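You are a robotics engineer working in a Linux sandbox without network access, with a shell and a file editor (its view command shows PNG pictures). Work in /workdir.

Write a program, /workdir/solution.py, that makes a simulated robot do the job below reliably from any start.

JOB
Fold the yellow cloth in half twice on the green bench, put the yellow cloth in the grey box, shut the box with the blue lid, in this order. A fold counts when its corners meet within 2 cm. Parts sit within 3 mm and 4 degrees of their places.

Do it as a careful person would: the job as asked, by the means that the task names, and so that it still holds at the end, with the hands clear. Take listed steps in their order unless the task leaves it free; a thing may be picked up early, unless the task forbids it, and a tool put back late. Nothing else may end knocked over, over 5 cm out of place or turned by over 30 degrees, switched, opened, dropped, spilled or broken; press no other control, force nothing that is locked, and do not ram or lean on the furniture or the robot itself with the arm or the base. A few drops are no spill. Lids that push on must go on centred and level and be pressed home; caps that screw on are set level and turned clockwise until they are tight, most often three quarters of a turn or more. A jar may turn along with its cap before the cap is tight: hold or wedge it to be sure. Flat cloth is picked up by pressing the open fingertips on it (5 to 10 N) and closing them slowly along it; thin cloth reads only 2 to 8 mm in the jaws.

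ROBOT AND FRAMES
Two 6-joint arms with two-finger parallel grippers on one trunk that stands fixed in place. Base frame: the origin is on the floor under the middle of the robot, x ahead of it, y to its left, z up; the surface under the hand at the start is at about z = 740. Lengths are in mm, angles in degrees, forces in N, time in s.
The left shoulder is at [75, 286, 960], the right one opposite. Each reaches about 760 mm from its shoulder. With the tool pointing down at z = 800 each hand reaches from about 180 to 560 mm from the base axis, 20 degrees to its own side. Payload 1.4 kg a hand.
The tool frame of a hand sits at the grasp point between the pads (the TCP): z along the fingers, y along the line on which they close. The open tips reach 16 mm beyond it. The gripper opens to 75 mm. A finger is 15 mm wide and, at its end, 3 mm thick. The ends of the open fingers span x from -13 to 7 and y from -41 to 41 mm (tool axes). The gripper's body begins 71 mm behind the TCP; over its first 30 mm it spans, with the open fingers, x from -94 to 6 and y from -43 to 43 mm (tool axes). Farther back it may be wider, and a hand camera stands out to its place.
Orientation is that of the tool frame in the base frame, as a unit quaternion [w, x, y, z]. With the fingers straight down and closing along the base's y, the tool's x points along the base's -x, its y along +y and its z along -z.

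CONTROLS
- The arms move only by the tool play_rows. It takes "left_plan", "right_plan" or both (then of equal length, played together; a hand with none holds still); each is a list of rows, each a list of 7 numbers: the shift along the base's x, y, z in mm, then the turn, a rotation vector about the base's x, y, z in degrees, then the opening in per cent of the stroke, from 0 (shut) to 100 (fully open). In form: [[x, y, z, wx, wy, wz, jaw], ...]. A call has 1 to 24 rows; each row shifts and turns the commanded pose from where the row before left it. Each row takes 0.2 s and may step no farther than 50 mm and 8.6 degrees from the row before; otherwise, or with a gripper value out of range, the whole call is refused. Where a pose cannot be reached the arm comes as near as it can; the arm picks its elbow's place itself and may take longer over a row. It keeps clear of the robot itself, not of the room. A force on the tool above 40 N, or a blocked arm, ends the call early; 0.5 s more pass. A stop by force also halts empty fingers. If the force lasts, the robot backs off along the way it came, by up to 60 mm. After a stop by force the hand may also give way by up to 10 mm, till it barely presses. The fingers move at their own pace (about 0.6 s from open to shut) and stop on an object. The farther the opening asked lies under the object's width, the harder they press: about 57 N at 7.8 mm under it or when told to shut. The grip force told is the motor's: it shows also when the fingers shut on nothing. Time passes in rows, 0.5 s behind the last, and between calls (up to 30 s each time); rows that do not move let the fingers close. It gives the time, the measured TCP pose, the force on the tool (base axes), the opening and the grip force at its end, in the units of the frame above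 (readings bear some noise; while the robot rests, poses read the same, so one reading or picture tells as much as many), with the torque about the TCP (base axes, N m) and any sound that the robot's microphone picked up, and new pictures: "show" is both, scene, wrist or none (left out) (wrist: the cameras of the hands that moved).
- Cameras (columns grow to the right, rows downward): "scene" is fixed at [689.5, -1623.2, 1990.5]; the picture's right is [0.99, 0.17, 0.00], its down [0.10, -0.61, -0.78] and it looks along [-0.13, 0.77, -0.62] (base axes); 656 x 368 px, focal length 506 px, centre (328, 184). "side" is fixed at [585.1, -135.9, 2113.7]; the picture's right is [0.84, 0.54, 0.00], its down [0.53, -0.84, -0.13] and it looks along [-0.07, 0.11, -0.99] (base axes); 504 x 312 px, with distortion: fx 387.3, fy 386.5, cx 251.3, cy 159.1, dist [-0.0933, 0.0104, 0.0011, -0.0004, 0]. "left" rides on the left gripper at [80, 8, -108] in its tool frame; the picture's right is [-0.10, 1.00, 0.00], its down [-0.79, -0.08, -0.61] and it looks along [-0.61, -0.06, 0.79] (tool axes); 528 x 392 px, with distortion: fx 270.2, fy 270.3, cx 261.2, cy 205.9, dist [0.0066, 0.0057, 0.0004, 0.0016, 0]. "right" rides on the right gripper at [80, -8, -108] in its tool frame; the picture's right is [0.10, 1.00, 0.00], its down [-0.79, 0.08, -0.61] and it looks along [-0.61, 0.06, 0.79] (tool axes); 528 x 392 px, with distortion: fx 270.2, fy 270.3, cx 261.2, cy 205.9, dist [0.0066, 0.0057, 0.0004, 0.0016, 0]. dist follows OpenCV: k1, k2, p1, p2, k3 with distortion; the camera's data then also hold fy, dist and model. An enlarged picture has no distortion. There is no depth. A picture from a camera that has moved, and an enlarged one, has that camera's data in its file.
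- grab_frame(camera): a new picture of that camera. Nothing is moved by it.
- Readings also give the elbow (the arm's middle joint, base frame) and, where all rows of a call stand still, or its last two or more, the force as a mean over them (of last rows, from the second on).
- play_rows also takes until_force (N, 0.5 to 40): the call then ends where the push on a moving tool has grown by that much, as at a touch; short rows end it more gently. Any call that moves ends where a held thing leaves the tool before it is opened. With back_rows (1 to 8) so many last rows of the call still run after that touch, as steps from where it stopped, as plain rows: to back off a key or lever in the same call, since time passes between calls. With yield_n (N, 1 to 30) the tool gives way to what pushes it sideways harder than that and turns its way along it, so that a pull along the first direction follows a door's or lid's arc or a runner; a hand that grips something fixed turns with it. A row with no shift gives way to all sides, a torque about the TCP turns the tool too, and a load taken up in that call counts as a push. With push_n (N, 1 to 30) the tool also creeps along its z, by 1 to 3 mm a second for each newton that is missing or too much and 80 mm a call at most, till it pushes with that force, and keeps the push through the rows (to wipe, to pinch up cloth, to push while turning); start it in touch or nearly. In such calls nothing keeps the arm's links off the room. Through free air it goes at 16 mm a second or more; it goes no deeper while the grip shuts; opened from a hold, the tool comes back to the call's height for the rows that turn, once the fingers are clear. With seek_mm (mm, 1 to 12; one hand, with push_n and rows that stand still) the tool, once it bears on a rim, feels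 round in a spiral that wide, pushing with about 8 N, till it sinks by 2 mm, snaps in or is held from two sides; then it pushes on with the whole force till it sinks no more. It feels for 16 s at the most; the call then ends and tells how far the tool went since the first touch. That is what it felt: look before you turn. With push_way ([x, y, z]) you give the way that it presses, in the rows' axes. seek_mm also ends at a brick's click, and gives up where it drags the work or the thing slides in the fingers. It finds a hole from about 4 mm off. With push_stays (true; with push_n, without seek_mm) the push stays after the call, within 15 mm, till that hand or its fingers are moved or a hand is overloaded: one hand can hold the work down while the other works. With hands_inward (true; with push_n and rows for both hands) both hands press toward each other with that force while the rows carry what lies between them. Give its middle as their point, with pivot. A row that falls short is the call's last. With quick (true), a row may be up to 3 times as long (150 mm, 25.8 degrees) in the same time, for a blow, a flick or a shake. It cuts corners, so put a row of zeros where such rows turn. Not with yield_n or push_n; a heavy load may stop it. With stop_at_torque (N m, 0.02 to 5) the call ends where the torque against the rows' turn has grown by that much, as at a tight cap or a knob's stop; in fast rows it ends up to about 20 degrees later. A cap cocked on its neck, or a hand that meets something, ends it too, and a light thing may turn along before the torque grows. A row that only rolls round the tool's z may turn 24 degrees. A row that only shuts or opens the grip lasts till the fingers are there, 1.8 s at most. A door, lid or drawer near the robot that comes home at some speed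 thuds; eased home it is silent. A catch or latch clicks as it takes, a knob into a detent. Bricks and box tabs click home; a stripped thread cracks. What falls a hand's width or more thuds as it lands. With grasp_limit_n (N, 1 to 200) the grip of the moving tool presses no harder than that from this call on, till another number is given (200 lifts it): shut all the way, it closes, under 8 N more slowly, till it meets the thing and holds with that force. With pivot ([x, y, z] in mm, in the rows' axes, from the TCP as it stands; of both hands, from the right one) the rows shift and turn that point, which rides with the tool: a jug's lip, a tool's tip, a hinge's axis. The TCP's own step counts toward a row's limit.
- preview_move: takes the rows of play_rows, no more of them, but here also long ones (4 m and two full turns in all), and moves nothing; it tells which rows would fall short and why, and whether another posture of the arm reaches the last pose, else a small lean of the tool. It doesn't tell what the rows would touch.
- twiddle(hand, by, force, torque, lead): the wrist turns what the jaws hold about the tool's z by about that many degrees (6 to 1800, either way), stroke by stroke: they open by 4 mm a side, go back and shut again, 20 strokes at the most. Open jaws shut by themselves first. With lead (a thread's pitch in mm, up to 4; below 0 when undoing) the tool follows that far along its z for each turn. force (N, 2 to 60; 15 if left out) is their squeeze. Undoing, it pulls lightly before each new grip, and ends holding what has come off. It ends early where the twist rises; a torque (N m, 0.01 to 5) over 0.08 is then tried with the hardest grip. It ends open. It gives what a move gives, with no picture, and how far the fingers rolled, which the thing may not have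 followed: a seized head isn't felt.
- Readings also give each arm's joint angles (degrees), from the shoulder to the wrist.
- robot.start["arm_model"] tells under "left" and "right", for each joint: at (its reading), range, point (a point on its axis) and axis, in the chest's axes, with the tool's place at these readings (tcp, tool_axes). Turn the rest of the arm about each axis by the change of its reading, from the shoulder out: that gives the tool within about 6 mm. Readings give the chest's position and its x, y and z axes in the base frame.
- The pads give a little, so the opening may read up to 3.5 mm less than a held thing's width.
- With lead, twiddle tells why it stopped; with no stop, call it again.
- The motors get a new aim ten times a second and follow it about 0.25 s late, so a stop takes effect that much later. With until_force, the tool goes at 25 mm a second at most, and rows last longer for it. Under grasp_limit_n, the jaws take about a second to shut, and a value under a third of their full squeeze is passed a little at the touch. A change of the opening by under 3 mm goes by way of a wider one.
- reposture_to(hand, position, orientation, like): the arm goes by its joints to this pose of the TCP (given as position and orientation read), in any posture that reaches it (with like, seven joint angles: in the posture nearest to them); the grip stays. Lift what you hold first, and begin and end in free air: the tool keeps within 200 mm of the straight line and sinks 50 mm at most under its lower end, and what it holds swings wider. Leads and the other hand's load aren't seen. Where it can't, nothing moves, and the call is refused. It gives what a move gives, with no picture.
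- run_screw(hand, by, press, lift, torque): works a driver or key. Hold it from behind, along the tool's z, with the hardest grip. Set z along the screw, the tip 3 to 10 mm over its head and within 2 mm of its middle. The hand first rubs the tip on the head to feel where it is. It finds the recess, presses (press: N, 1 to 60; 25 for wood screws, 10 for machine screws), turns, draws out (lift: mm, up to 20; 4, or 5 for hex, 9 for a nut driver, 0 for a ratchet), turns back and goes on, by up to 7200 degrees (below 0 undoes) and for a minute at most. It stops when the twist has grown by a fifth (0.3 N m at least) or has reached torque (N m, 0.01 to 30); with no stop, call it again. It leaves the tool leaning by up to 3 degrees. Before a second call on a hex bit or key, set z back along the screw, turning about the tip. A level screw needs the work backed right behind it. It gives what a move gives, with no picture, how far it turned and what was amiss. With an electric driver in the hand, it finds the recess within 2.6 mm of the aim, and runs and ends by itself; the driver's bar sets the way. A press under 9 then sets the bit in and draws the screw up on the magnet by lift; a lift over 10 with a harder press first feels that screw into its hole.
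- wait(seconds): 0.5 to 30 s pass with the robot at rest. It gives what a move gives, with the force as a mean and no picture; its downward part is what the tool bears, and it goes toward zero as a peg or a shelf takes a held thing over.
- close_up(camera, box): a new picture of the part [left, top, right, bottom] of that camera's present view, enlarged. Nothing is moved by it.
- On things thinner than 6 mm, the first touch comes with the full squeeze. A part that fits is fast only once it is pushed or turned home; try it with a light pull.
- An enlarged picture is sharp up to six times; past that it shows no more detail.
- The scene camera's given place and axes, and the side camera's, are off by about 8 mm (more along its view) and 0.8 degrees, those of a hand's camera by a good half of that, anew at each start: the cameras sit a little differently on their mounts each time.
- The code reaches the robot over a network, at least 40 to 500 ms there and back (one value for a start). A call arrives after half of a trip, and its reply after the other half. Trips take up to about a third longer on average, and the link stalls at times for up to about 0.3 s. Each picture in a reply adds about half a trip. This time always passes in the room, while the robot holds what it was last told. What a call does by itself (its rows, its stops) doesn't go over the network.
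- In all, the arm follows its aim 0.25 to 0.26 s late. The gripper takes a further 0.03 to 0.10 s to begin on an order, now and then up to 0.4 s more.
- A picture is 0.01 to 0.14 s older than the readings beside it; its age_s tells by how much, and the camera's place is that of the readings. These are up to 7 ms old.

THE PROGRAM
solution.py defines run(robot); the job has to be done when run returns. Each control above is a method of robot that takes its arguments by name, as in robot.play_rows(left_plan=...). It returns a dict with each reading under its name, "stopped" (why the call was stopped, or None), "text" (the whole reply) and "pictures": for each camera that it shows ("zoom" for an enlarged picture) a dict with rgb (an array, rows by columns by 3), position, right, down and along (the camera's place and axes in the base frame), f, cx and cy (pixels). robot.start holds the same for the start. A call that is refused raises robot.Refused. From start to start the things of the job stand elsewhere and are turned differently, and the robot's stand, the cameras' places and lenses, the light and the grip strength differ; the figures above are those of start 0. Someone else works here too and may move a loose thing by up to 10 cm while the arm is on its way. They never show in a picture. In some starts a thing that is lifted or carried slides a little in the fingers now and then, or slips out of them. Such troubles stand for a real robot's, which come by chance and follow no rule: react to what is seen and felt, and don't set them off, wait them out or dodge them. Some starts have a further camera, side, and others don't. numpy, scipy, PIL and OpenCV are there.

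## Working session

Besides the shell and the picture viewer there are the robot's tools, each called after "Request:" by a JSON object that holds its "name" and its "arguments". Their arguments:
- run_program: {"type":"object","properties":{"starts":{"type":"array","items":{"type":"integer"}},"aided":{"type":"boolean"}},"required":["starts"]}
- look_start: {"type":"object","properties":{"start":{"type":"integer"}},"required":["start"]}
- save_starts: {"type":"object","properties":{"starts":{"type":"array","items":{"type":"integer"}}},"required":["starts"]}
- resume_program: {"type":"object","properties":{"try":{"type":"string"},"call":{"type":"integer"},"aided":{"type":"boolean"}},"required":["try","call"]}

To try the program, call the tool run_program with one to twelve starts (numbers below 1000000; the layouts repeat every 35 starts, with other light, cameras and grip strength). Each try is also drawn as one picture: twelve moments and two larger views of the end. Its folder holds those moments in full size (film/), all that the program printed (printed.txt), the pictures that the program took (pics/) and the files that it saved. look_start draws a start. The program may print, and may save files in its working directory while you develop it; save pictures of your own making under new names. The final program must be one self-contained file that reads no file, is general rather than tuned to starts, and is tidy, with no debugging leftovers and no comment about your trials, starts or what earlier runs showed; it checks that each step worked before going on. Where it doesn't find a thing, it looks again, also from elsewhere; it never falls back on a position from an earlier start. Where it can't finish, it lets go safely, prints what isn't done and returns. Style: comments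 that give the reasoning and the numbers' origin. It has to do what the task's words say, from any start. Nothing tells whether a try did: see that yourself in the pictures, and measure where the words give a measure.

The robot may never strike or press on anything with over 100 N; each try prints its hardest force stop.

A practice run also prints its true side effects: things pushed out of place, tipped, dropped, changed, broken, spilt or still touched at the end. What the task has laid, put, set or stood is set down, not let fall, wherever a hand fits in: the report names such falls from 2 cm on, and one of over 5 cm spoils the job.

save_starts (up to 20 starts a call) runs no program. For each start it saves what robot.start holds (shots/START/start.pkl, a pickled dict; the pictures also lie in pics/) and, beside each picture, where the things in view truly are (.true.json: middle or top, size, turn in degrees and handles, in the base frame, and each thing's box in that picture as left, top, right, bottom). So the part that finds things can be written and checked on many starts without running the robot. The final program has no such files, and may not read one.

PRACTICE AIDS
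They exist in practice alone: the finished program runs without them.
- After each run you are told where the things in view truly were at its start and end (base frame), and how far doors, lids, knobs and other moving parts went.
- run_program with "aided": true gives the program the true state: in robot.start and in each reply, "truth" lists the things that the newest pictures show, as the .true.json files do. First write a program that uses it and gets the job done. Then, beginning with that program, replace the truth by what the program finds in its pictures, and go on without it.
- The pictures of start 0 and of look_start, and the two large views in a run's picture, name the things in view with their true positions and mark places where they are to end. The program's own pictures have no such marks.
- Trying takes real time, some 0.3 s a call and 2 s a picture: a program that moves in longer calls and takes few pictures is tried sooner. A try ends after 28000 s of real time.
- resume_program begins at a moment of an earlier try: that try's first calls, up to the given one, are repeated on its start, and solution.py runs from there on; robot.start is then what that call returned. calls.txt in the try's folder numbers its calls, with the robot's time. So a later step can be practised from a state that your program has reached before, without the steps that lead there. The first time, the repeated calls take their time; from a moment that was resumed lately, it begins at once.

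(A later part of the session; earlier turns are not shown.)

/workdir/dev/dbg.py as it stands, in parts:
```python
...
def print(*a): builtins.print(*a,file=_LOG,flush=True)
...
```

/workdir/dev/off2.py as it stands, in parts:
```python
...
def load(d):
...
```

```bash
cd /workdir && cat src/dbg.py dev/wrap.py dev/l.sh dev/ev.py
```

```text
import pickle, builtins, time
np.set_printoptions(precision=1,suppress=True,linewidth=220,legacy='1.25')
_LOG=open('log.txt','w'); _N=[0]; _T={}
def note(*a): builtins.print(*[round(float(x),2) if isinstance(x,(float,np.floating)) else x for x in a],file=_LOG,flush=True)
def keep(rgb,tag):
    _N[0]+=1; cv2.imwrite(f'z{_N[0]:02d}_{tag}.png',rgb[...,::-1])
def snap(rig,arm,tag):
    v=rig.look(arm); keep(v.rgb,tag+'_'+arm.name[0]); return v
def show(rig,tag,arms=None,goal=None):
    for a in arms or rig.arms:
        g=''
        if goal: G=goal[a]; g=('err',a.tip()-G[0],turn_vector(a.pose()[1]@G[1].T))
        note(tag,a.name[0],rig.reply['time_s'],a.tip(),*g,'F',a.force,'w',a.width)
def zoom(rig,cam,P,mm,tag=''):
    p=rig.start0['pictures'][cam]
    c=View(p).pixels(P)[0]; r=mm*p['f']/np.linalg.norm(np.array(P)-p['position']); h,w=p['rgb'].shape[:2]
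    rr=rig.robot.close_up(camera=cam,box=[int(max(0,c[0]-r)),int(max(0,c[1]-r*.7)),int(min(w,c[0]+r)),int(min(h,c[1]+r*.7))])
    keep(rr['pictures']['zoom']['rgb'],tag)
def truth(rig,tag):
    r=rig.robot.grab_frame(camera='right')
    for t in r.get('truth',[]):
        if t['name'] in('blue lid','grey box'): note('  truth',tag,t['name'],t['centre'],t['yaw'],t['tilt'],t['foot_top_z'])
class Counter:
    def __init__(s,robot): s._r=robot; s.n=0; s.t=0
    def __getattr__(s,k):
        v=getattr(s._r,k)
        if callable(v) and k!='Refused':
            def f(**kw):
                s.n+=1; r=v(**kw); s.t=r.get('time_s',s.t)
                for t in r.get('truth',[]):
                    if 'centre' in t:
                        o=_T.get(t['name'])
                        if o is None or np.linalg.norm(np.array(o)-t['centre'])>(1.5 if t['name']=='grey box' else 8):
                            note('  [moved]',s.n,s.t,t['name'],t['centre'],t.get('yaw','')); _T[t['name']]=t['centre']
                snd=[l for l in r.get('text','').split('\n') if 'sound' in l or 'heard' in l]
                if snd: note('  [sound]',s.n,s.t,snd)
                return r
            return f
        return v
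def begin(rig):
    rig.start0=rig.robot.start; rig.robot=Counter(rig.robot); note('cameras',rig.fixed)
def checkpoint(rig,name,**kw):
    rig.hold(rig.arms[:1],[rig.arms[0].jaw])
    st={k:v for k,v in rig.start0.items()}; st['pictures']={c:{k:(v if k!='rgb' else np.zeros_like(v)) for k,v in p.items()} for c,p in st['pictures'].items()}
    pickle.dump(dict(start=st,arms=[(a.errors,a.command,a.jaw) for a in rig.arms],bench=rig.bench,free=rig.free,places=rig.places,n=rig.robot.n,kw=kw),open(f'{name}_{rig.robot.n}.ck','wb'))
    note('CHECKPOINT',name,'call',rig.robot.n)
def resume(robot):
    import base64,zlib,types
    d=pickle.loads(zlib.decompress(base64.b64decode(CK)))
    rig=Rig(types.SimpleNamespace(start=d['start'])); rig.robot=Counter(robot); rig.robot.n=d['n']; rig.bench=d['bench']; rig.reply=robot.start
    rig.start0=d['start']; rig.free=d['free']; rig.places=d['places']
    for a,(e,c,j) in zip(rig.arms,d['arms']): a.errors,a.command,a.jaw=e,c,j; a.read(robot.start); a.adrift=False
    return rig,d['kw']
def draw(rig,views,sheet,tag,marks=(),size=220):
    c=sheet.middle; g=np.stack(np.meshgrid(np.arange(size,-size,-1.),np.arange(size,-size,-1.),2.0,indexing='ij'),-1)[:,:,0]+c
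    for v in views:
        px=v.pixels(g).reshape(2*size,2*size,2).astype(np.float32)
        im=cv2.remap(v.rgb,px[...,0],px[...,1],cv2.INTER_CUBIC)
        P=lambda p:(int(size-(p[1]-c[1])),int(size-(p[0]-c[0])))
        for k in range(4):
            for t in np.linspace(0,1,21): cv2.circle(im,P(sheet.on_edge(k,t)),1,(255,0,0),-1)
        for m in marks: cv2.circle(im,P(m),3,(0,0,255),-1)
        keep(im,tag+'_'+(v.arm.name[0] if v.arm else 'f'))
def closeup(rig,arm,P,tag,z=3,half=45,step=.2):
    v=View(rig.start0['pictures'][arm.name],arm); c=v.pixels(P)[0]
    r=half*1.5*v.focal/np.linalg.norm(P-v.place)
    box=[int(max(0,c[0]-r)),int(max(0,c[1]-r)),int(min(528,c[0]+r)),int(min(392,c[1]+r))]
    if box[2]-box[0]<20 or box[3]-box[1]<20: return
    pic=rig.robot.close_up(camera=arm.name,box=box)['pictures']['zoom']; w=View(pic,arm)
    ax=np.arange(half,-half,-step); g=np.stack(np.meshgrid(ax,ax,z,indexing='ij'),-1)[:,:,0]+P
    px=w.pixels(g).reshape(len(ax),len(ax),2).astype(np.float32); im=cv2.remap(w.rgb,px[...,0],px[...,1],cv2.INTER_CUBIC)
    n=int(10/step); im=np.clip(im.astype(np.float32)*2.6-1.6*cv2.GaussianBlur(im,(0,0),1.2/step),0,255).astype(np.uint8); im[n//2::n,n//2::n]=(255,0,0); im[n//2+1::n,n//2::n]=(255,0,0); im[n//2::n,n//2+1::n]=(255,0,0); im[n//2+1::n,n//2+1::n]=(255,0,0); keep(im,tag)
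def corner_views(rig,sheet,folds,loose):
    if not folds: return
    k=sheet.facing(loose); P=sorted((sheet.corners[k],sheet.corners[(k+1)%4]),key=lambda p:-p[1])
    if folds==1:
        goals={a:viewpoint(a,p,240,-30*a.side,-5,14) for a,p in zip(rig.arms,P)}
        view_from(rig,goals)
        for a,p in zip(rig.arms,P): closeup(rig,a,p,'Xc1',half=35)
    else:
        a=rig.right
        rig.travel({rig.left:rig.home(rig.left),a:viewpoint(a,sheet.middle+[-10,0,0],320,0,-12,18)},75)
        closeup(rig,a,sheet.middle,'Xpacket',half=110,step=.4)
        side=getattr(rig,'open_side',None)
        if side:
            a=rig.left if side>0 else rig.right; w=rig.way; o=np.cross(UP,w)*side; C=max(sheet.corners,key=lambda p:p@(w+o))
            rig.travel({rig.right:rig.home(rig.right)})
            rig.travel(eased({a:(C-25*w+10*o+45*UP,hand_axes(bearing(w)-80*side,25))}),75)
            v=View(rig.start0['pictures'][a.name],a); c=v.pixels(C)[0]; r=35*v.focal/np.linalg.norm(C-v.place)
            pic=rig.robot.close_up(camera=a.name,box=[int(max(0,c[0]-r)),int(max(0,c[1]-r)),int(min(528,c[0]+r)),int(min(392,c[1]+r))])['pictures']['zoom']
            im=pic['rgb'].copy(); w=View(pic,a)
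            for p in w.pixels([C+i*rig.way+j*o+4*UP for i in range(-40,41,10) for j in range(-40,41,10)]): cv2.circle(im,(int(p[0]),int(p[1])),2,(255,0,0),-1)
            keep(im[::-1,::-1],'Xside')
def box_view(rig):
    a=rig.right; B=rig.places['box']
    rig.travel({a:viewpoint(a,B+[-10,0,-30],330,0,-12,18)},75)
    closeup(rig,a,B+[0,0,-41],'Xbox',half=105,step=.4)
def underside(rig,P):
    pass
def tipzoom(rig,arm,tag,w=70):
    v=View(rig.start0['pictures'][arm.name],arm); c=v.pixels(arm.tip())[0]
    pic=rig.robot.close_up(camera=arm.name,box=[int(c[0]-w*1.1),int(max(0,c[1]-w*1.2)),int(c[0]+w*1.1),int(min(392,c[1]+w*0.7))])['pictures']['zoom']
    keep(pic['rgb'][::-1,::-1],tag+'_'+arm.name[0])
LAYOUTS={0: [379.0, -26.0, 392.0, 344.0], 1: [479.0, -72.0, 436.0, 246.0], 2: [447.0, -26.0, 412.0, 326.0], 3: [392.0, 21.0, 432.0, 356.0], 4: [375.0, 2.0, 519.0, 420.0], 5: [485.0, -31.0, 489.0, 315.0], 6: [558.0, -131.0, 626.0, 242.0], 7: [515.0, -38.0, 479.0, 251.0], 8: [514.0, -42.0, 570.0, 317.0], 9: [396.0, -46.0, 459.0, 301.0], 10: [380.0, -56.0, 454.0, 301.0], 11: [448.0, -67.0, 377.0, 327.0], 12: [458.0, -19.0, 472.0, 371.0], 13: [426.0, -17.0, 504.0, 355.0], 14: [416.0, -40.0, 440.0, 389.0], 15: [434.0, -15.0, 448.0, 346.0], 16: [424.0, -136.0, 404.0, 256.0], 17: [499.0, -89.0, 532.0, 323.0], 18: [547.0, -85.0, 544.0, 221.0], 19: [464.0, -10.0, 498.0, 382.0], 20: [449.0, 33.0, 538.0, 372.0], 21: [493.0, -42.0, 443.0, 329.0], 22: [412.0, -37.0, 371.0, 266.0], 23: [369.0, -37.0, 507.0, 324.0], 24: [454.0, -19.0, 629.0, 313.0], 25: [417.0, -14.0, 407.0, 409.0], 26: [469.0, -140.0, 509.0, 220.0], 27: [583.0, 47.0, 559.0, 362.0], 28: [524.0, 39.0, 567.0, 370.0], 29: [447.0, -70.0, 516.0, 322.0], 30: [489.0, -28.0, 411.0, 296.0], 31: [427.0, -10.0, 512.0, 299.0], 32: [478.0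, -69.0, 513.0, 307.0], 33: [400.0, 29.0, 527.0, 418.0], 34: [455.0, -25.0, 583.0, 277.0]}
def which(robot):
    if 'truth' not in robot.start: return -1
    t={k['name']:k for k in robot.start['truth']}; c=[*t['yellow cloth']['centre'][:2],*t['blue lid']['centre'][:2]]
    return min(LAYOUTS,key=lambda n:np.abs(np.array(LAYOUTS[n])-c).sum())

def rect(rig,arm,C,u,w,half,step,z=3,sharp=True):
    """rectified close-up round C; picture up = u, picture left = w"""
    v=View(rig.start0['pictures'][arm.name],arm); px=v.pixels([C+a*half*u+b*half*w for a in(-1,1) for b in(-1,1)])
    box=np.r_[np.maximum(px.min(0)-2,0),np.minimum(px.max(0)+2,[528,392])].astype(int).tolist(); n=int(2*half/step)
    if box[2]-box[0]<12 or box[3]-box[1]<12: return np.zeros((n,n,3),np.uint8)
    z_=View(rig.robot.close_up(camera=arm.name,box=box)['pictures']['zoom'],arm)
    ax=half-step*np.arange(n); g=C+ax[:,None,None]*u+ax[None,:,None]*w+z*UP
    px=z_.pixels(g).reshape(n,n,2).astype(np.float32); im=cv2.remap(z_.rgb,px[...,0],px[...,1],cv2.INTER_CUBIC)
    im=np.clip(im.astype(np.float32)*2.4-1.4*cv2.GaussianBlur(im,(0,0),5),0,255).astype(np.uint8)
    for a in np.arange(5,2*half,10):
        for b in np.arange(5,2*half,10): i,j=int(a/step),int(b/step); im[i:i+2,j:j+2]=(255,0,0)
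    return im
_E=[]
def ev_add(im):
    _E.append(cv2.resize(im,(int(300*im.shape[1]/im.shape[0]),300),interpolation=cv2.INTER_AREA)); cv2.imwrite('ev.png',np.hstack(_E)[...,::-1])
def ev_strip(rig,s):
    a=rig.left; k=s.facing(heading(135)); n=s.normals[k]; al=np.cross(n,UP); ims=[]
    rig.travel({rig.right:rig.home(rig.right),a:viewpoint(a,s.on_edge(k)+10*n,250,bearing(-n),0,14)},75)
    for C in (s.corners[k]-8*al,s.on_edge(k),s.corners[(k+1)%4]+8*al): ims.append(rect(rig,a,C-5*n,al,n,25,.25,2))
    ev_add(np.vstack(ims))
def ev_packet(rig,s):
    a=rig.right; f=P['final']; X=heading(f); Y=heading(90+f)
    rig.travel({rig.left:rig.home(rig.left),a:viewpoint(a,s.middle+[0,-20,0],330,0,-12,18)},75)
    ev_add(rect(rig,a,s.middle,X,Y,105,.5))
    a=rig.left; C=max(s.corners,key=lambda p:p@(X+Y)); rig.travel({rig.right:rig.home(rig.right)})
    rig.travel(eased({a:(C-25*X+10*Y+45*UP,hand_axes(-100+f,22))}),75)
    ev_add(rect(rig,a,C-12*X-12*Y,X,Y,35,.2))
def ev_box(rig):
    a=rig.right; B=rig.places['box'][0]-41*UP; Y=heading(90)
    rig.travel({a:viewpoint(a,B+[-10,0,10],330,0,-12,18)},75)
    ev_add(rect(rig,a,B,AHEAD,Y,105,.5))
    C=np.array([66 if P['spine']==1 else -66,66,0])
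    rig.travel({a:viewpoint(a,B+C,200,0,-22,14)},75)
    ev_add(rect(rig,a,B+C,AHEAD,Y,35,.2))
def hang(rig,f,drop):
    if not P.get('stages'): return
    a=rig.left; X=heading(f); Y=heading(f+90); C=a.tip()+15*Y-drop*UP
    v=View(rig.start0['pictures'][a.name],a); c=v.pixels(C)[0]; r=45*v.focal/np.linalg.norm(C-v.place)
    pic=rig.robot.close_up(camera=a.name,box=[int(max(0,c[0]-r)),int(max(0,c[1]-r)),int(min(528,c[0]+r)),int(min(392,c[1]+r))])['pictures']['zoom']
    ev_add(pic['rgb'])
def stage(rig,f,d):
    if not P.get('stages'): return
    a=rig.left; X=heading(f); Y=heading(f+90); C=a.tip()*[1,1,0]+UP*rig.bench+d*X
    ev_add(rect(rig,a,C,X,Y,45,.25))
def ez(rig,arm,w=95):
    if not P.get('ez'): return
    v=View(rig.start0['pictures'][arm.name],arm); c=v.pixels(arm.tip())[0]
    pic=rig.robot.close_up(camera=arm.name,box=[int(c[0]-w),int(max(0,c[1]-w*1.3)),int(c[0]+w),int(min(392,c[1]+w*0.7))])['pictures']['zoom']
    ev_add(pic['rgb'])
def ev_packet(rig,s,B=None):
    a=rig.right; f=0 if B is not None else P['final']; X=heading(f); Y=heading(90+f); M=s.middle if B is None else B
    rig.travel({rig.left:rig.home(rig.left),a:viewpoint(a,M+[0,-10,0],330,0,-12,18)},75)
    ev_add(rect(rig,a,M,X,Y,105,.5))
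    C=max(s.corners,key=lambda p:p@(X+Y))-10*(X+Y) if B is None else B+68*(X-Y)
    rig.travel({a:viewpoint(a,C,200,30 if B is None else -30,-15,18)},75)
    ev_add(rect(rig,a,C,X,Y,35,.2,5))
def ev_box(rig): ev_packet(rig,None,rig.places['box'][0]-41*UP)
def cz(rig,arm,C,mm):
    v=View(rig.start0['pictures'][arm.name],arm); c=v.pixels(C)[0]; r=mm*v.focal/np.linalg.norm(C-v.place)
    box=[int(max(0,c[0]-r)),int(max(0,c[1]-r)),int(min(528,c[0]+r)),int(min(392,c[1]+r))]
    if box[2]-box[0]<12 or box[3]-box[1]<12: return ev_add(np.zeros((300,300,3),np.uint8))
    pic=rig.robot.close_up(camera=arm.name,box=box)['pictures']['zoom']; im=pic['rgb']; w=View(pic,arm)
    im=np.clip(im.astype(np.float32)*2.4-1.4*cv2.GaussianBlur(im,(0,0),5),0,255).astype(np.uint8)
    L=int(20*w.focal/np.linalg.norm(C-w.place)); im[-14:-10,10:10+L]=(255,0,0); ev_add(im)
def ev_fin(rig,way):
    if not P.get('fin'): return
    a=rig.left; C=rig.right.tip()+18*heading(way)
    for d,yaw,tilt in((150,way-105,35),(150,way-90,35),(180,way-90,35),(180,way-75,30)):
        g={a:(C-d*heading(yaw)+10*UP,hand_axes(yaw,tilt))}
        if a.reaches(*g[a]) and rig.allows([g]): break
    rig.travel(g,75); cz(rig,a,C,45); rig.travel({a:rig.home(a)})
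def ev_spike(rig,C):
    a=rig.left; yaw=-70; rig.travel({rig.right:rig.home(rig.right)})
    g=eased({a:(C-70*heading(yaw)+35*UP,hand_axes(yaw,38))})
    rig.travel(raised(g,60),75); rig.move([g],80); cz(rig,a,C+10*UP,45); _E[-1]=_E[-1][::-1,::-1]; rig.move([raised(g,80)],80); rig.travel({a:rig.home(a)})
def overhead(rig,M,tag):
    p=rig.start0['pictures']['side']; c=View(p).pixels(M)[0]; r=135*p['f']/np.linalg.norm(M-p['position'])
    v=View(rig.robot.close_up(camera='side',box=[int(c[0]-r),int(c[1]-r),int(c[0]+r),int(c[1]+r)])['pictures']['zoom'])
    ax=110-.5*np.arange(440); g=M+ax[:,None,None]*AHEAD+ax[None,:,None]*heading(90)+8*UP
    px=v.pixels(g).reshape(440,440,2).astype(np.float32); cv2.imwrite(f'o_{tag}.png',cv2.remap(v.rgb,px[...,0],px[...,1],cv2.INTER_CUBIC)[...,::-1])
def relays(rig,site,size,span,path):
    if not P.get('relays'): return path
    import json
    def pic(n,v):
        overhead(rig,(rig.left.tip()+rig.right.tip())/2*[1,1,0]+UP*rig.bench+75*AHEAD,n); note('RELAY',json.dumps([n,v,rig.left.width,rig.right.width]))
    pic(0,{}); base=dict(P); R=np.random.default_rng(int(abs(rig.start0['pictures']['scene']['position'][0])*1000)+P.get('seed',0))
    for n in range(1,P['count']+1):
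        for _ in range(6):
            v={k:x[R.integers(len(x))] for k,x in P['relays'].items()}
            P.update(base); P.update(v); path=strip_path(rig,site,size,span)
            up=[pair(rig,site+[x,0,z],0,span,(24,24),22) for x,z in((-20,70),(30,130),(70,175))]
            if rig.allows([eased(p) for p in up+path]): break
        else: break
        carry(rig,up+[path[0]],100)
        carry(rig,path[1:],P['speed']); pic(n,v)
    return path
D=dict(off=1.5,lean1=10,drag1=30,push=15,down=6,oi=4,si=7,far=12,near=28,opening=38,force=6,pull=0,lean2=45,rehigh=10,extra=4,reopen=54,deep=22,drag=90,skim=30,low=16,diag=-10,off2=0,final=0,slope=10,askew=0,relow=6,reshift=8,entry=-45,out=200,hang=170,cross=62,end=78,wiggle=0,twist=0,slack=0,
       depth=34,gtilt=8,gforce=6,ltilt=22,htilt=18,fwd=14,peel=0.3,glow=8,length=175,trail=40,bdrag=30,deeper=0,reopen2=75,fin=1,steps=(9,),slide=1,lean0=22,slope0=0,mid=34,slope2=0,tiltl=24,tiltr=24,twistl=0,speed=50)
def low_view(rig,a,C,direction,dist=170,high=85,mm=42):
    best=None
    for dd in (0,8,16,24,32):
      d=direction+dd*(1 if direction<-90 else 0)*a.side
      for yaw in d+np.array([0,15,-15,25,-25,32,-32]):
        for tilt in (30,20,38,10,0):
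            rot=hand_axes(yaw,tilt); cam=C*[1,1,0]+UP*(rig.bench+high)-dist*heading(d); tip=cam+rot@(TIP-a.mount[0])
            if tip[2]<rig.bench+32: cam=cam+UP*(rig.bench+32-tip[2]); tip=cam+rot@(TIP-a.mount[0])
            l=(C-cam)@(rot@a.mount[1]); u,v=l[:2]/l[2]
            if l[2]>0 and abs(u)<.72 and -.55<v<.1 and a.reaches(tip,rot,4):
                c=dd*2+cam[2]-rig.bench-high
                if best is None or c<best[0]: best=c,tip,rot
    if best is None: return ev_add(np.zeros((300,450,3),np.uint8))
    g={a:best[1:]}; rig.travel(raised(g,50),75); rig.move([g],90)
    v=View(rig.start0['pictures'][a.name],a); c=v.pixels(C+10*UP)[0]; r=mm*v.focal/((C-v.place)@v.axes[:,2])*1.2
    box=[int(max(0,c[0]-r)),int(max(0,c[1]-r)),int(min(528,c[0]+r)),int(min(392,c[1]+r))]
    w=View(rig.robot.close_up(camera=a.name,box=box)['pictures']['zoom'],a)
    s=unit(C+10*UP-w.place); R=unit(np.cross(s,UP)); U=np.cross(R,s); st=.18
    g_=C+10*UP+(mm-st*np.arange(int(2*mm/st)))[None,:,None]*-R+(27-st*np.arange(300))[:,None,None]*U
    px=w.pixels(g_).reshape(*g_.shape[:2],2).astype(np.float32); im=cv2.remap(w.rgb,px[...,0],px[...,1],cv2.INTER_CUBIC)
    im=np.clip(im.astype(np.float32)*2.6-1.6*cv2.GaussianBlur(im,(0,0),6),0,255).astype(np.uint8)
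    for k in range(0,im.shape[1]-2,1):
        if int(k*st/10)!=int((k+1)*st/10): im[-12:,k:k+2]=(255,0,0); im[:6,k:k+2]=(255,0,0)
    cv2.putText(im,f'{bearing(s):.0f} {np.degrees(np.arcsin(-s[2])):.0f}',(im.shape[1]-90,24),0,.6,(255,255,255),1)
    ev_add(im); rig.move([raised(g,60)],90)
def ev_corner(rig,s):
    a=rig.left; X=heading(P['final']); Y=heading(P['final']+90); C=max(s.corners,key=lambda p:p@(X+Y))-10*(X+Y)
    rig.travel({rig.right:rig.home(rig.right),a:rig.home(a)})
    overhead(rig,s.middle,'e'); im=cv2.imread('o_e.png')[...,::-1]; ev_add(np.clip(im*3.-2.*cv2.GaussianBlur(im,(0,0),3),0,255).astype(np.uint8))
    low_view(rig,a,C,-90+P['final']); rig.travel({a:rig.home(a)})

def ev_strip(rig,s):
    a=rig.left; k=s.facing(heading(135)); n=s.normals[k]; al=np.cross(n,UP); ims=[]
    rig.travel({rig.right:rig.home(rig.right),a:viewpoint(a,s.on_edge(k)+10*n,250,bearing(-n),0,14)},75)
    for C in (s.corners[k]-8*al,s.on_edge(k),s.corners[(k+1)%4]+8*al): ims.append(rect(rig,a,C-5*n,al,n,25,.25,2))
    ev_add(np.hstack([i[:,:140] for i in ims]))

D.update(sa=0,sb=0,sc=0,slope1=0,skim1=15,mid1=30,low1=16,slack1=0,slack1a=0,twist1=0,toe1=0,speed1=50)
def over_tile(rig,M,u,w,half=32,step=.4):
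    p=rig.start0['pictures']['side']; c=View(p).pixels(M)[0]; r=80*p['f']/np.linalg.norm(M-p['position'])
    v=View(rig.robot.close_up(camera='side',box=[int(c[0]-r),int(c[1]-r),int(c[0]+r),int(c[1]+r)])['pictures']['zoom'])
    G=lambda M,h,st:(M+(h-st*np.arange(int(2*h/st)))[:,None,None]*u+(h-st*np.arange(int(2*h/st)))[None,:,None]*w+3*UP)
    g=G(M,55,1.); y=v.at(v.yellow,v.pixels(g)).reshape(g.shape[:2]); pts=g[y]
    if len(pts): M=M+(np.percentile((pts-M)@u,99)-14)*u+(np.percentile((pts-M)@w,99)-14)*w
    g=G(M,half,step); px=v.pixels(g).reshape(*g.shape[:2],2).astype(np.float32); im=cv2.remap(v.rgb,px[...,0],px[...,1],cv2.INTER_CUBIC)
    return np.clip(im*3.5-2.5*cv2.GaussianBlur(im,(0,0),4),0,255).astype(np.uint8)
def strip_pic(rig,site,angle,size,tag):
    w=-heading(angle); al=heading(angle+90); M=site+w*size/4
    a=over_tile(rig,M+al*(size/2-10),al,w); b=over_tile(rig,M-al*(size/2-10),-al,w)
    im=np.vstack([a,b[::-1]]); cv2.putText(im,tag,(2,165),0,.45,(255,255,255),1); _N[0]+=1; cv2.imwrite(f's_{_N[0]:02d}.png',im[...,::-1])
def relays1(rig,site,angle,size,span,path):
    if not P.get('relays1'): return path
    strip_pic(rig,site,angle,size,'base'); base=dict(P)
    for v in P['relays1']:
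        P.update(base); P.update(v); path=strip_laying(rig,site,angle,size,span)
        up=[pair(rig,site+x*heading(angle)+z*UP,angle,span,(10,10)) for x,z in((20,70),(-30,130),(-70,185))]
        if not rig.allows([eased(p) for p in up+path]): note('SKIP',v); continue
        carry(rig,up+[path[0]],100)
        carry(rig,path[1:],P['speed1']); strip_pic(rig,site,angle,size,','.join(f'{k}={x}' for k,x in v.items()))
    return path

D.update(toes=(32,-16),toes2=(0,0),sa=20,sb=10,slope1=-15,open1=36,offs=(0.5,-1),reshift=-1,reopen=54,depth=32,steps=(0,8,7,6),all4=5.1,final=0,push=15)
class Done(BaseException): pass
def setup(rig):
    global P
    robot=rig.robot; begin(rig); V=VAR.get(which(robot),{}); R=np.random.default_rng(int(abs(robot.start['pictures']['scene']['position'][0])*1000)); V={**{k:v[R.integers(len(v))] for k,v in VAR.get('rand',{}).items()},**V}; P={**D,**VAR.get('all',{}),**V}; note('VAR',V)
def stage(rig,n,x):
    if n==1 and P.get('evs'): ev_strip(rig,x)
    if n==2:
        ev_corner(rig,x)
        if P.get('only2'): raise Done
    if n==3:
        grip,way=x; a=rig.right; M=rig.places['cloth']; rig.travel({a:rig.home(a)}); overhead(rig,M,'q'); im=cv2.imread('o_q.png')[...,::-1]; ev_add(np.clip(im*3.-2.*cv2.GaussianBlur(im,(0,0),3),0,255).astype(np.uint8))
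        if P.get('spike'): ev_spike(rig,grip+18*heading(way))
        rig.travel(eased({a:(grip+70*UP,hand_axes(way,10))}),65)
    if n==4:
        ev_box(rig)
        if P.get('only4'): raise Done
def tz(rig, arm, C=None, mm=42):
    C = arm.tip() * [1, 1, 0] + (rig.bench + 8) * UP if C is None else C
    v=View(rig.start0['pictures'][arm.name],arm); c=v.pixels(C)[0]; r=mm*v.focal/((C-v.place)@v.axes[:,2])
    pic=rig.robot.close_up(camera=arm.name,box=[int(max(0,c[0]-r)),int(max(0,c[1]-r*.75)),int(min(528,c[0]+r)),int(min(392,c[1]+r*.75))])['pictures']['zoom']; im=pic['rgb']
    im=np.clip(im.astype(np.float32)*2.6-1.6*cv2.GaussianBlur(im,(0,0),5),0,255).astype(np.uint8); ev_add(im[::-1,::-1])

D.update(i=13,f=4,h=25,slope=0,near=30,twist=0,slack=0)
def relays(rig,site,span,path):
    if not P.get('relays'): return path
    def pic(tag):
        im=over_tile(rig,site+rig.size/4*np.array([1,1,0])-[10,10,0],AHEAD,heading(90),30,.4); cv2.putText(im,tag,(2,145),0,.4,(255,255,255),1); _N[0]+=1; cv2.imwrite(f's_{_N[0]:02d}.png',im[...,::-1])
    pic('first'); base=dict(P)
    for v in P['relays']:
        P.update(base); P.update(v); path=packet_laying(rig,site,span)
        up=[pair(rig,site+[x,0,z],0,span,(24,24),22) for x,z in((-20,70),(30,120),(70,150))]
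        if not rig.allows([eased(p) for p in up+path]): note('SKIP',v); _N[0]+=1; cv2.imwrite(f's_{_N[0]:02d}.png',np.zeros((150,150,3),np.uint8)); continue
        carry(rig,up+[path[0]],100)
        carry(rig,path[1:],50); pic(','.join(f'{k}={x}' for k,x in v.items()))
    return path

D.update(along=0,skew=0,ptoes=(0,0))
def ev_corner(rig,s):
    a=rig.left; X=AHEAD; Y=heading(90); C=max(s.corners,key=lambda p:p@(X+Y))-10*(X+Y)
    rig.travel({rig.right:rig.home(rig.right),a:rig.home(a)})
    overhead(rig,s.middle,'e'); im=cv2.imread('o_e.png')[...,::-1]; ev_add(np.clip(im*3.-2.*cv2.GaussianBlur(im,(0,0),3),0,255).astype(np.uint8))
    im=over_tile(rig,C,X,Y,30,.2)
    for k in range(25,300,50):
        for j in range(25,300,50): im[k:k+3,j:j+3]=(255,0,0)
    ev_add(im)
    low_view(rig,a,C,-90); rig.travel({a:rig.home(a)})

D.update(m=1)
def ev_corner(rig,s):
    m=P['m']; a=rig.arms[m<0]; X=AHEAD; Y=heading(90*m); C=max(s.corners,key=lambda p:p@(X+Y))-10*(X+Y)
    rig.travel({b:rig.home(b) for b in rig.arms})
    overhead(rig,s.middle,'e'); im=cv2.imread('o_e.png')[:,::m,::-1]; ev_add(np.clip(im*3.-2.*cv2.GaussianBlur(im,(0,0),3),0,255).astype(np.uint8))
    im=over_tile(rig,C,X,Y,30,.2)
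    for k in range(25,300,50):
        for j in range(25,300,50): im[k:k+3,j:j+3]=(255,0,0)
    ev_add(im)
    if P.get('low',1): low_view(rig,a,C,-90*m,150,95); _E[-1]=_E[-1][:,::m]; rig.travel({a:rig.home(a)})
D.update(open2=75)

D.update(short=12,diag=0,drag=70,i=24,sa=0,sb=0,slope1=0,toes=(0,0))
def strip_pic(rig,site,angle,tag):
    size=rig.size; w=heading(angle); al=heading(angle+90); M=site+w*size/4
    a=over_tile(rig,M+al*(size/2-10),al,w,30); b=over_tile(rig,M-al*(size/2-10),-al,w,30)
    im=np.vstack([a,b[::-1]]); cv2.putText(im,tag,(2,155),0,.45,(255,255,255),1); _N[0]+=1; cv2.imwrite(f's_{_N[0]:02d}.png',im[...,::-1]); return im
def relays1(rig,site,angle,span,path):
    if not P.get('relays1'): return path
    strip_pic(rig,site,angle,'base'); base=dict(P)
    for tag,v in list(P['relays1'].items())+[('last',{})]:
        P.update(base); P.update(v); new=strip_laying(rig,site,angle,span)
        up=[pair(rig,site-x*heading(angle)+z*UP,angle,span,(10,10)) for x,z in((20,70),(-30,130),(-70,185))]
        if not rig.allows([eased(p) for p in up+new]): note('SKIP',v); _N[0]+=1; cv2.imwrite(f's_{_N[0]:02d}.png',np.zeros((300,150,3),np.uint8)); continue
        path=new; carry(rig,up+[path[0]],100)
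        carry(rig,path[1:],50); strip_pic(rig,site,angle,tag)
    return path
def grid(im):
    for k in range(25,300,50):
        for j in range(25,300,50): im[k:k+3,j:j+3]=(255,0,0)
    return im
def ev_strip(rig,s):
    rig.travel({b:rig.home(b) for b in rig.arms}); ev_add(strip_pic(rig,s.middle,bearing(s.normals[s.facing(heading(-45))]),'free'))
def ev_corner(rig,s):
    a=rig.right; X=AHEAD; Y=heading(-90); C=max(s.corners,key=lambda p:p@(X+Y))-10*(X+Y)
    rig.travel({b:rig.home(b) for b in rig.arms})
    overhead(rig,s.middle,'e'); im=cv2.imread('o_e.png')[...,::-1]; ev_add(np.clip(im*3.-2.*cv2.GaussianBlur(im,(0,0),3),0,255).astype(np.uint8))
    ev_add(grid(over_tile(rig,C,X,Y,30,.2)[:,::-1].copy()))
    if P.get('low',1): low_view(rig,a,C,105,140,95,32); rig.travel({a:rig.home(a)})

D.update(most=42,taut=8,offs=(0,0),i=20)
def strip_pic(rig,site,angle,tag):
    size=rig.size; w=heading(angle+90); al=heading(angle); M=site+w*size/4
    a=over_tile(rig,M+al*(size/2-10),al,w,30); b=over_tile(rig,M-al*(size/2-10),-al,w,30)
    im=np.vstack([a,b[::-1]]); cv2.putText(im,tag,(2,155),0,.45,(255,255,255),1); _N[0]+=1; cv2.imwrite(f's_{_N[0]:02d}.png',im[...,::-1]); return im
def relays1(rig,site,angle,span,path):
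    if not P.get('relays1'): return path
    strip_pic(rig,site,angle,'base'); base=dict(P)
    for tag,v in list(P['relays1'].items())+[('last',{})]:
        P.update(base); P.update(v); new=strip_laying(rig,site,angle,span)
        up=[in_line(rig,site+x*heading(angle-90)+z*UP,angle,span,(15,10)) for x,z in((20,70),(-30,130),(-70,185))]
        if not rig.allows([eased(p) for p in up+new]): note('SKIP',v); _N[0]+=1; cv2.imwrite(f's_{_N[0]:02d}.png',np.zeros((300,150,3),np.uint8)); continue
        path=new; carry(rig,up+[path[0]],100)
        carry(rig,path[1:],50); strip_pic(rig,site,angle,tag)
    return path
def ev_strip(rig,s):
    rig.travel({b:rig.home(b) for b in rig.arms}); ev_add(strip_pic(rig,s.middle,bearing(s.normals[s.facing(heading(45))]),'free'))
def ev_corner(rig,s):
    a=rig.left; X=AHEAD; Y=heading(90); C=max(s.corners,key=lambda p:p@(X+Y))-10*(X+Y)
    rig.travel({b:rig.home(b) for b in rig.arms})
    overhead(rig,s.middle,'e'); im=cv2.imread('o_e.png')[...,::-1]; ev_add(np.clip(im*3.-2.*cv2.GaussianBlur(im,(0,0),3),0,255).astype(np.uint8))
    ev_add(grid(over_tile(rig,C,X,Y,30,.2)))
    if P.get('low',1): low_view(rig,a,C,-100,140,85,32); rig.travel({a:rig.home(a)})

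_run=run
def run(robot):
    import traceback
    try: _run(robot)
    except Done: pass
    except BaseException as e: note('TROUBLE crash',repr(e),[f'{f.name}:{f.lineno}' for f in traceback.extract_tb(e.__traceback__)][1:])
cd /workdir; date; n=$(ls runs | tail -1 | cut -c1-3)
for d in $(ls -dv runs/${n}_*); do echo "${d##*start}: $(grep -E "$1" $d/log.txt | grep -v 'moved. [123] ' | sed -E 's/\.0\b//g; s/array//g; s/stopped in row//; s/the commanded pose is now the measured one//' | cut -c1-${W:-150} | tr '\n' '|')"; done
import sys,glob,cv2,numpy as np,os
runs=sorted(os.listdir('/workdir/runs')); n=sys.argv[1] if len(sys.argv)>1 and sys.argv[1]!='-' else runs[-1][:3]
ds=sorted(glob.glob(f'/workdir/runs/{n}_*'),key=lambda d:int(d.split('start')[-1]))
if len(sys.argv)>2: ds=ds[int(sys.argv[2]):int(sys.argv[3])]
ims=[]
for d in ds:
    if os.path.exists(d+'/ev.png'):
        im=cv2.imread(d+'/ev.png'); im=cv2.resize(im,None,fx=float(os.environ.get("S",.7)),fy=float(os.environ.get("S",.7)),interpolation=cv2.INTER_AREA); cv2.putText(im,d.split('start')[-1],(3,20),0,0.7,(255,255,255),2); ims.append(im[:,:int(os.environ.get("X",1900))])
W=max(i.shape[1] for i in ims); ims=[np.pad(i,((0,3),(0,W+4-i.shape[1]),(0,0))) for i in ims]
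c=max(1,1750//W)
while len(ims)%c: ims.append(ims[0]*0)
cv2.imwrite('/workdir/dev/m.png',np.vstack([np.hstack(ims[k:k+c]) for k in range(0,len(ims),c)]))
```

```bash
cd /workdir && ls runs | tail -3; W=230 bash dev/l.sh 'TROUBLE|^extent|draw near|^tilts|STOPPED|^stalled|preview' | tr '|' '\n' | head -120
```

```text
093_start4
093_start8
093_start9
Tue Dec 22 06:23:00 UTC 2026
1: draw near 9.46 [-43.5  50.8   0. ] 14.41 [-133.1  129.2 -134.7 -124.4]
tilts [445.7 -37.7 740.1] 6.89 [36. 20.]
extent [124, 118, 129, 109] [2, 1.9]
stalled [67.8]
stalled [67.8]
extents [148, 136] 67.8 3.3
TROUBLE fold the fingers did not get both layers

2: draw near 0.21 [-1.6 -2.8  0. ] 25.48 [ 142.4   98.4 -146.8 -109.3]
tilts [445.9 -32.4 741.7] 15.41 [30. 25.]
STOPPED 56.2 ["right hand short: row 8 (row 8: the arm would meet the robot's body; short by 4 mm and 1 degrees)"] [35.9, 36.1]
extent [123, None, 129, 126] [2.1, 3.1]
STOPPED 66.5 ["right hand short: row 1 (row 1: the arm would meet the robot's body; short by 3 mm and 0 degrees)"] [2.1, 2.9]
STOPPED 67.3 ["right hand short: row 1 (row 1: the arm would meet the robot's body; short by 10 mm and 0 degrees)"] [2.1, 2.9]
STOPPED 68.1 ["right hand short: row 1 (row 1: the arm would meet the robot's body; short by 5 mm and 1 degrees)"] [2.1, 2.9]
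STOPPED 69.2 ['left hand short: row 3 (row 3: the arm is stretched; short by 10 mm and 0 degrees)'] [2.1, 2]
tilts [461.1 -27.6 741.7] 22.46 [30. 25.]
extent [124, None, 103, 103] [2.1, 3.4]
extents [127, 130] 3 2
STOPPED 158.6 [' 4 (right hand): the force on the tool passed its limit at 40 N (the readings are from afte'] [47.3, 35.6]
TROUBLE fold the fingers did not get both layers

3: draw near 1.77 [26.3 -3.6  0. ] 18.95 [  86.6  121.  -133.5 -125.3]
tilts [415.   16.6 741.4] 14.82 [18. 10.]
STOPPED 61 ["right hand short: row 5 (row 5: the arm would meet the robot's body; short by 3 mm and 1 degrees)"] [36.2, 36.1]
extent [None, None, 130, 129] [2, 1.9]
stalled [52.5]
stalled [52.5]
extents [153, 132] 52.5 2.3
STOPPED 138 ["right hand short: row 1 (row 1: the arm can't take that pose from this posture; short by 0 mm and 5 d"] [52.2, 9.9]
STOPPED 139.2 [' 3 (right hand): the force on the tool passed its limit at 40 N (the readings are from afte'] [75.1, 51.1]
TROUBLE fold a move was cut short

4: draw near 2.95 [44.  -4.3  0. ] 29.71 [  77.8  109.   -95.7 -113.7]
tilts [406.7  -9.3 740.9] 11.93 [18. 10.]
STOPPED 58.5 ["right hand short: row 5 (row 5: the arm would meet the robot's body; short by 4 mm and 1 degrees)"] [36, 35.9]
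extent [134, None, None, 112] [2.6, 8]
extents [131, 109] 3.6 3
TROUBLE fold the fingers did not get both layers

8: draw near 4.66 [-27.8  64.1   0. ] 23.52 [-114.6  145.8 -144.5  -72.2]
tilts [486.3   0.  742. ] 9.49 [33. 25.]
STOPPED 59.6 [' 6 (right hand): the held thing left the tool; '] [5.6, 5.3]
extent [116, 101, 122, 109] [2.1, 2.3]
stalled [43.5]
stalled [42.8]
extents [139, 128] 42.8 2.5
TROUBLE fold the fingers did not get both layers

9: draw near 1.92 [19.3 21.4  0. ] 18.38 [  -5.7  128.5 -132.4 -126.9]
tilts [405.3 -38.7 740.9] 8.24 [24.  5.]
extent [None, None, None, 100] [2.1, 2.2]
stalled [44]
stalled [44]
extents [146, 127] 44 2.9
TROUBLE fold the fingers did not get both layers

10: draw near 2.46 [36.7  3.7  0. ] 20.32 [  29.   124.5 -106.  -124.4]
tilts [400.1 -68.5 740.6] 7.9 [27.  5.]
extent [None, None, 132, 132] [1.8, 2]
stalled [70.9]
stalled [70.9]
extents [154, 137] 70.9 2.8
TROUBLE fold the fingers did not get both layers

12: draw near 0.87 [-11.3   6.6   0. ] 26.01 [ 143.4   97.2 -148.  -108.2]
tilts [442.8 -15.  741.6] 15.56 [30. 25.]
STOPPED 59.3 ["right hand short: row 3 (row 3: the arm would meet the robot's body; short by 4 mm and 1 degrees)"] [36.3, 35.6]
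extent [134, None, 133, 135] [2.2, 2]
STOPPED 66.3 ["right hand short: row 1 (row 1: the arm would meet the robot's body; short by 6 mm and 0 degrees)"] [2.2, 2]
STOPPED 67.1 ["right hand short: row 1 (row 1: the arm would meet the robot's body; short by 8 mm and 0 degrees)"] [2.2, 2]
STOPPED 68 ["right hand short: row 1 (row 1: the arm would meet the robot's body; short by 5 mm and 1 degrees)"] [2.2, 2]
STOPPED 69 ['left hand short: row 2 (row 2: the arm is stretched; short by 4 mm and 0 degrees)'] [2.2, 2]
TROUBLE fold the cloth lies crumpled

13: draw near 0.67 [10.1 -0.9  0. ] 18.65 [ 129.6   84.7 -133.  -126.4]
tilts [435.5 -23.5 741.4] 14.76 [24. 20.]
STOPPED 63.8 [' 5 (left hand): the held thing left the tool; '] [9.2, 13.2]
STOPPED 65.2 ["right hand short: row 1 (row 1: the arm would meet the robot's body; short by 5 mm and 1 degrees)"] [4.9, 4.6]
extent [None, 122, 123, 134] [4.9, 4.6]
STOPPED 68.4 ["right hand short: row 1 (row 1: the arm would meet the robot's body; short by 6 mm and 0 degrees)"] [1.6, 1.9]
STOPPED 69.3 ["right hand short: row 1 (row 1: the arm would meet the robot's body; short by 9 mm and 0 degrees)"] [1.6, 1.9]
STOPPED 70.4 ["right hand short: row 2 (row 2: the arm would meet the robot's body; short by 4 mm and 1 degrees)"] [1.6, 1.9]
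STOPPED 71.9 ['left hand short: row 3 (row 3: the arm is stretched; short by 6 mm and 0 degrees)'] [1.6, 1.9]
tilts [456.5 -19.2 741.4] 22.29 [27. 25.]
extent [118, 106, 100, 91] [2.5, 2.6]
stalled [44.6]
stalled [44.6]
extents [149, 134] 44.6 2.3
TROUBLE fold the fingers did not get both layers

14: draw near 0.04 [-0.5 -0.2  0. ] 27.25 [ 145.7   94.3 -120.7 -110.6]
tilts [412.6 -41.8 740.9] 14.31 [27.  5.]
extent [None, None, 131, 130] [2, 2.4]
stalled [71.1]
stalled [71.1]
extents [148, 135] 71.1 2.2
TROUBLE fold the fingers did not get both layers

22: tilts [415.7 -37.1 740.7] 15.56 [24.  5.]
extent [None, None, 131, 129] [2.7, 2.6]
stalled [71.2]
stalled [71.2]
extents [147, 137] 71.2 3
STOPPED 146.7 [' 7 (left hand): the held thing left the tool; '] [74.8, 74.8]
TROUBLE fold the fingers did not get both layers

23: draw near 3.4 [50.8 -4.   0. ] 9.71 [ 110.2  133.3 -111.6 -145.1]
tilts [405.  -42.1 741.1] 15.44 [21.  5.]
extent [135, None, 133, 110] [1.5, 1.7]
STOPPED 132.8 [' 12 (right hand): the held thing left the tool; '] [5]
stalled [71.3]
stalled [71.3]
extents [143, 128] 71.3 2.5
STOPPED 354.9 [' 7 (left hand): the held thing left the tool; '] [74.8, 74.4]
TROUBLE fold the fingers did not get both layers
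```

```bash
cd /workdir && cat dev/t_dn.py && python3 - <<'E'
import json,glob,re
for n in range(35):
    f=glob.glob(f'shots/{n}/pics/*scene*.true.json')
    if not f: print(n,'-'); continue
    t=json.load(open(f[0])); t=t if isinstance(t,list) else t.get('things',t)
    d={k['name']:k for k in t}
    print(n,[round(x) for x in d['yellow cloth']['centre'][:2]],d['yellow cloth'].get('yaw'),'lid',[round(x) for x in d['blue lid']['centre'][:2]],d['blue lid'].get('yaw'),'box',[round(x) for x in d['grey box']['centre'][:2]])
E
```

```text
import pickle,types,sys,json,glob,time
exec(open('/workdir/src/a_base.py').read()); exec(open('/workdir/src/b_job.py').read()); exec(open('/workdir/src/c_cloth.py').read())
np.set_printoptions(precision=0,suppress=True,linewidth=200)
class Stop(Exception): pass
def one(n):
    global note
    out=[]
    def note(*a): out.append(a); raise Stop
    st=pickle.load(open('/workdir/shots/0/start.pkl','rb')); rig=Rig(types.SimpleNamespace(start=st))
    T={}
    for f in glob.glob(f'/workdir/shots/{n}/pics/*.true.json'):
        j=json.load(open(f)); j=j if isinstance(j,list) else j.get('things',j)
        for t in j: T[t['name']]=t
    b,l,c=T['grey box'],T['blue lid'],T['yellow cloth']; e=b['centre'][0]-210
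    rig.places['box']=(np.array([*b['centre'][:2],785.]),np.eye(3)); rig.places['lid']=(np.array([*l['centre'][:2],749.]),turn(UP*l['yaw']))
    G=GRID.reshape(-1,3); f=G[:,0]>e
    for p,h in ((rig.places['box'],100),(rig.places['lid'],102)): f&=np.abs(((G-p[0])@p[1])[:,:2]).max(1)>h
    rig.free=f.reshape(GRID.shape[:2])
    yaw=wrap(c.get('yaw',0),90); C=np.array([[-1,-1,0],[1,-1,0],[1,1,0],[-1,1,0]])*151.5@turn(UP*yaw).T+[*c['centre'][:2],740]
    bows=np.zeros((4,5)); bows[:,0]=5,8,-5,-8; sheet=Sheet(C,bows); t=time.time()
    tl=sheet_tilts(rig,*sheet_line(sheet),2)
    try: draw_near(rig,sheet)
    except Stop: pass
    except Trouble as x: out.append((x,))
    return n,c['centre'][:2],round(yaw),tl,out[0][1:] or out[0],round(time.time()-t,1)
from multiprocessing import Pool
with Pool(4) as p:
    for r in p.map(one,range(35)): print(str(r).replace('array','').replace('np.float64',''))
0 [379, -26] None lid [392, 344] -119.0 box [400, -320]
1 [479, -72] None lid [436, 246] 1.0 box [450, -370]
2 [447, -26] None lid [412, 326] -103.0 box [400, -370]
3 [392, 21] None lid [432, 356] 54.0 box [400, -320]
4 [375, 2] None lid [519, 420] 106.0 box [400, -320]
5 [485, -31] None lid [489, 315] -133.0 box [500, -320]
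6 [558, -131] None lid [626, 242] -33.0 box [500, -420]
7 [515, -38] None lid [479, 251] -159.0 box [500, -370]
8 [514, -42] None lid [570, 317] 94.0 box [500, -370]
9 [396, -46] None lid [459, 301] -161.0 box [400, -320]
10 [380, -56] None lid [454, 301] 178.0 box [400, -370]
11 [448, -67] None lid [377, 327] 161.0 box [400, -420]
12 [458, -19] None lid [472, 371] 111.0 box [450, -320]
13 [426, -17] None lid [504, 355] 124.0 box [450, -320]
14 [416, -40] None lid [440, 389] -97.0 box [400, -370]
15 [434, -15] None lid [448, 346] -45.0 box [450, -320]
16 [424, -136] None lid [404, 256] 85.0 box [400, -420]
17 [499, -89] None lid [532, 323] -155.0 box [550, -370]
18 [547, -85] None lid [544, 221] 85.0 box [500, -370]
19 [464, -10] None lid [498, 382] -126.0 box [500, -370]
20 [449, 33] None lid [538, 372] 163.0 box [400, -320]
21 [493, -42] None lid [443, 329] 66.0 box [450, -320]
22 [412, -37] None lid [371, 266] 139.0 box [400, -370]
23 [369, -37] None lid [507, 324] 144.0 box [400, -370]
24 [454, -19] None lid [629, 313] -155.0 box [450, -320]
25 [417, -14] None lid [407, 409] 102.0 box [450, -320]
26 [469, -140] None lid [509, 220] 61.0 box [500, -420]
27 [583, 47] None lid [559, 362] 145.0 box [550, -270]
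28 [524, 39] None lid [567, 370] -86.0 box [550, -270]
29 [447, -70] None lid [516, 322] -6.0 box [400, -370]
30 [489, -28] None lid [411, 296] -77.0 box [450, -320]
31 [427, -10] None lid [512, 299] 130.0 box [450, -320]
32 [478, -69] None lid [513, 307] -54.0 box [450, -420]
33 [400, 29] None lid [527, 418] 55.0 box [450, -320]
34 [455, -25] None lid [583, 277] 46.0 box [500, -370]
```

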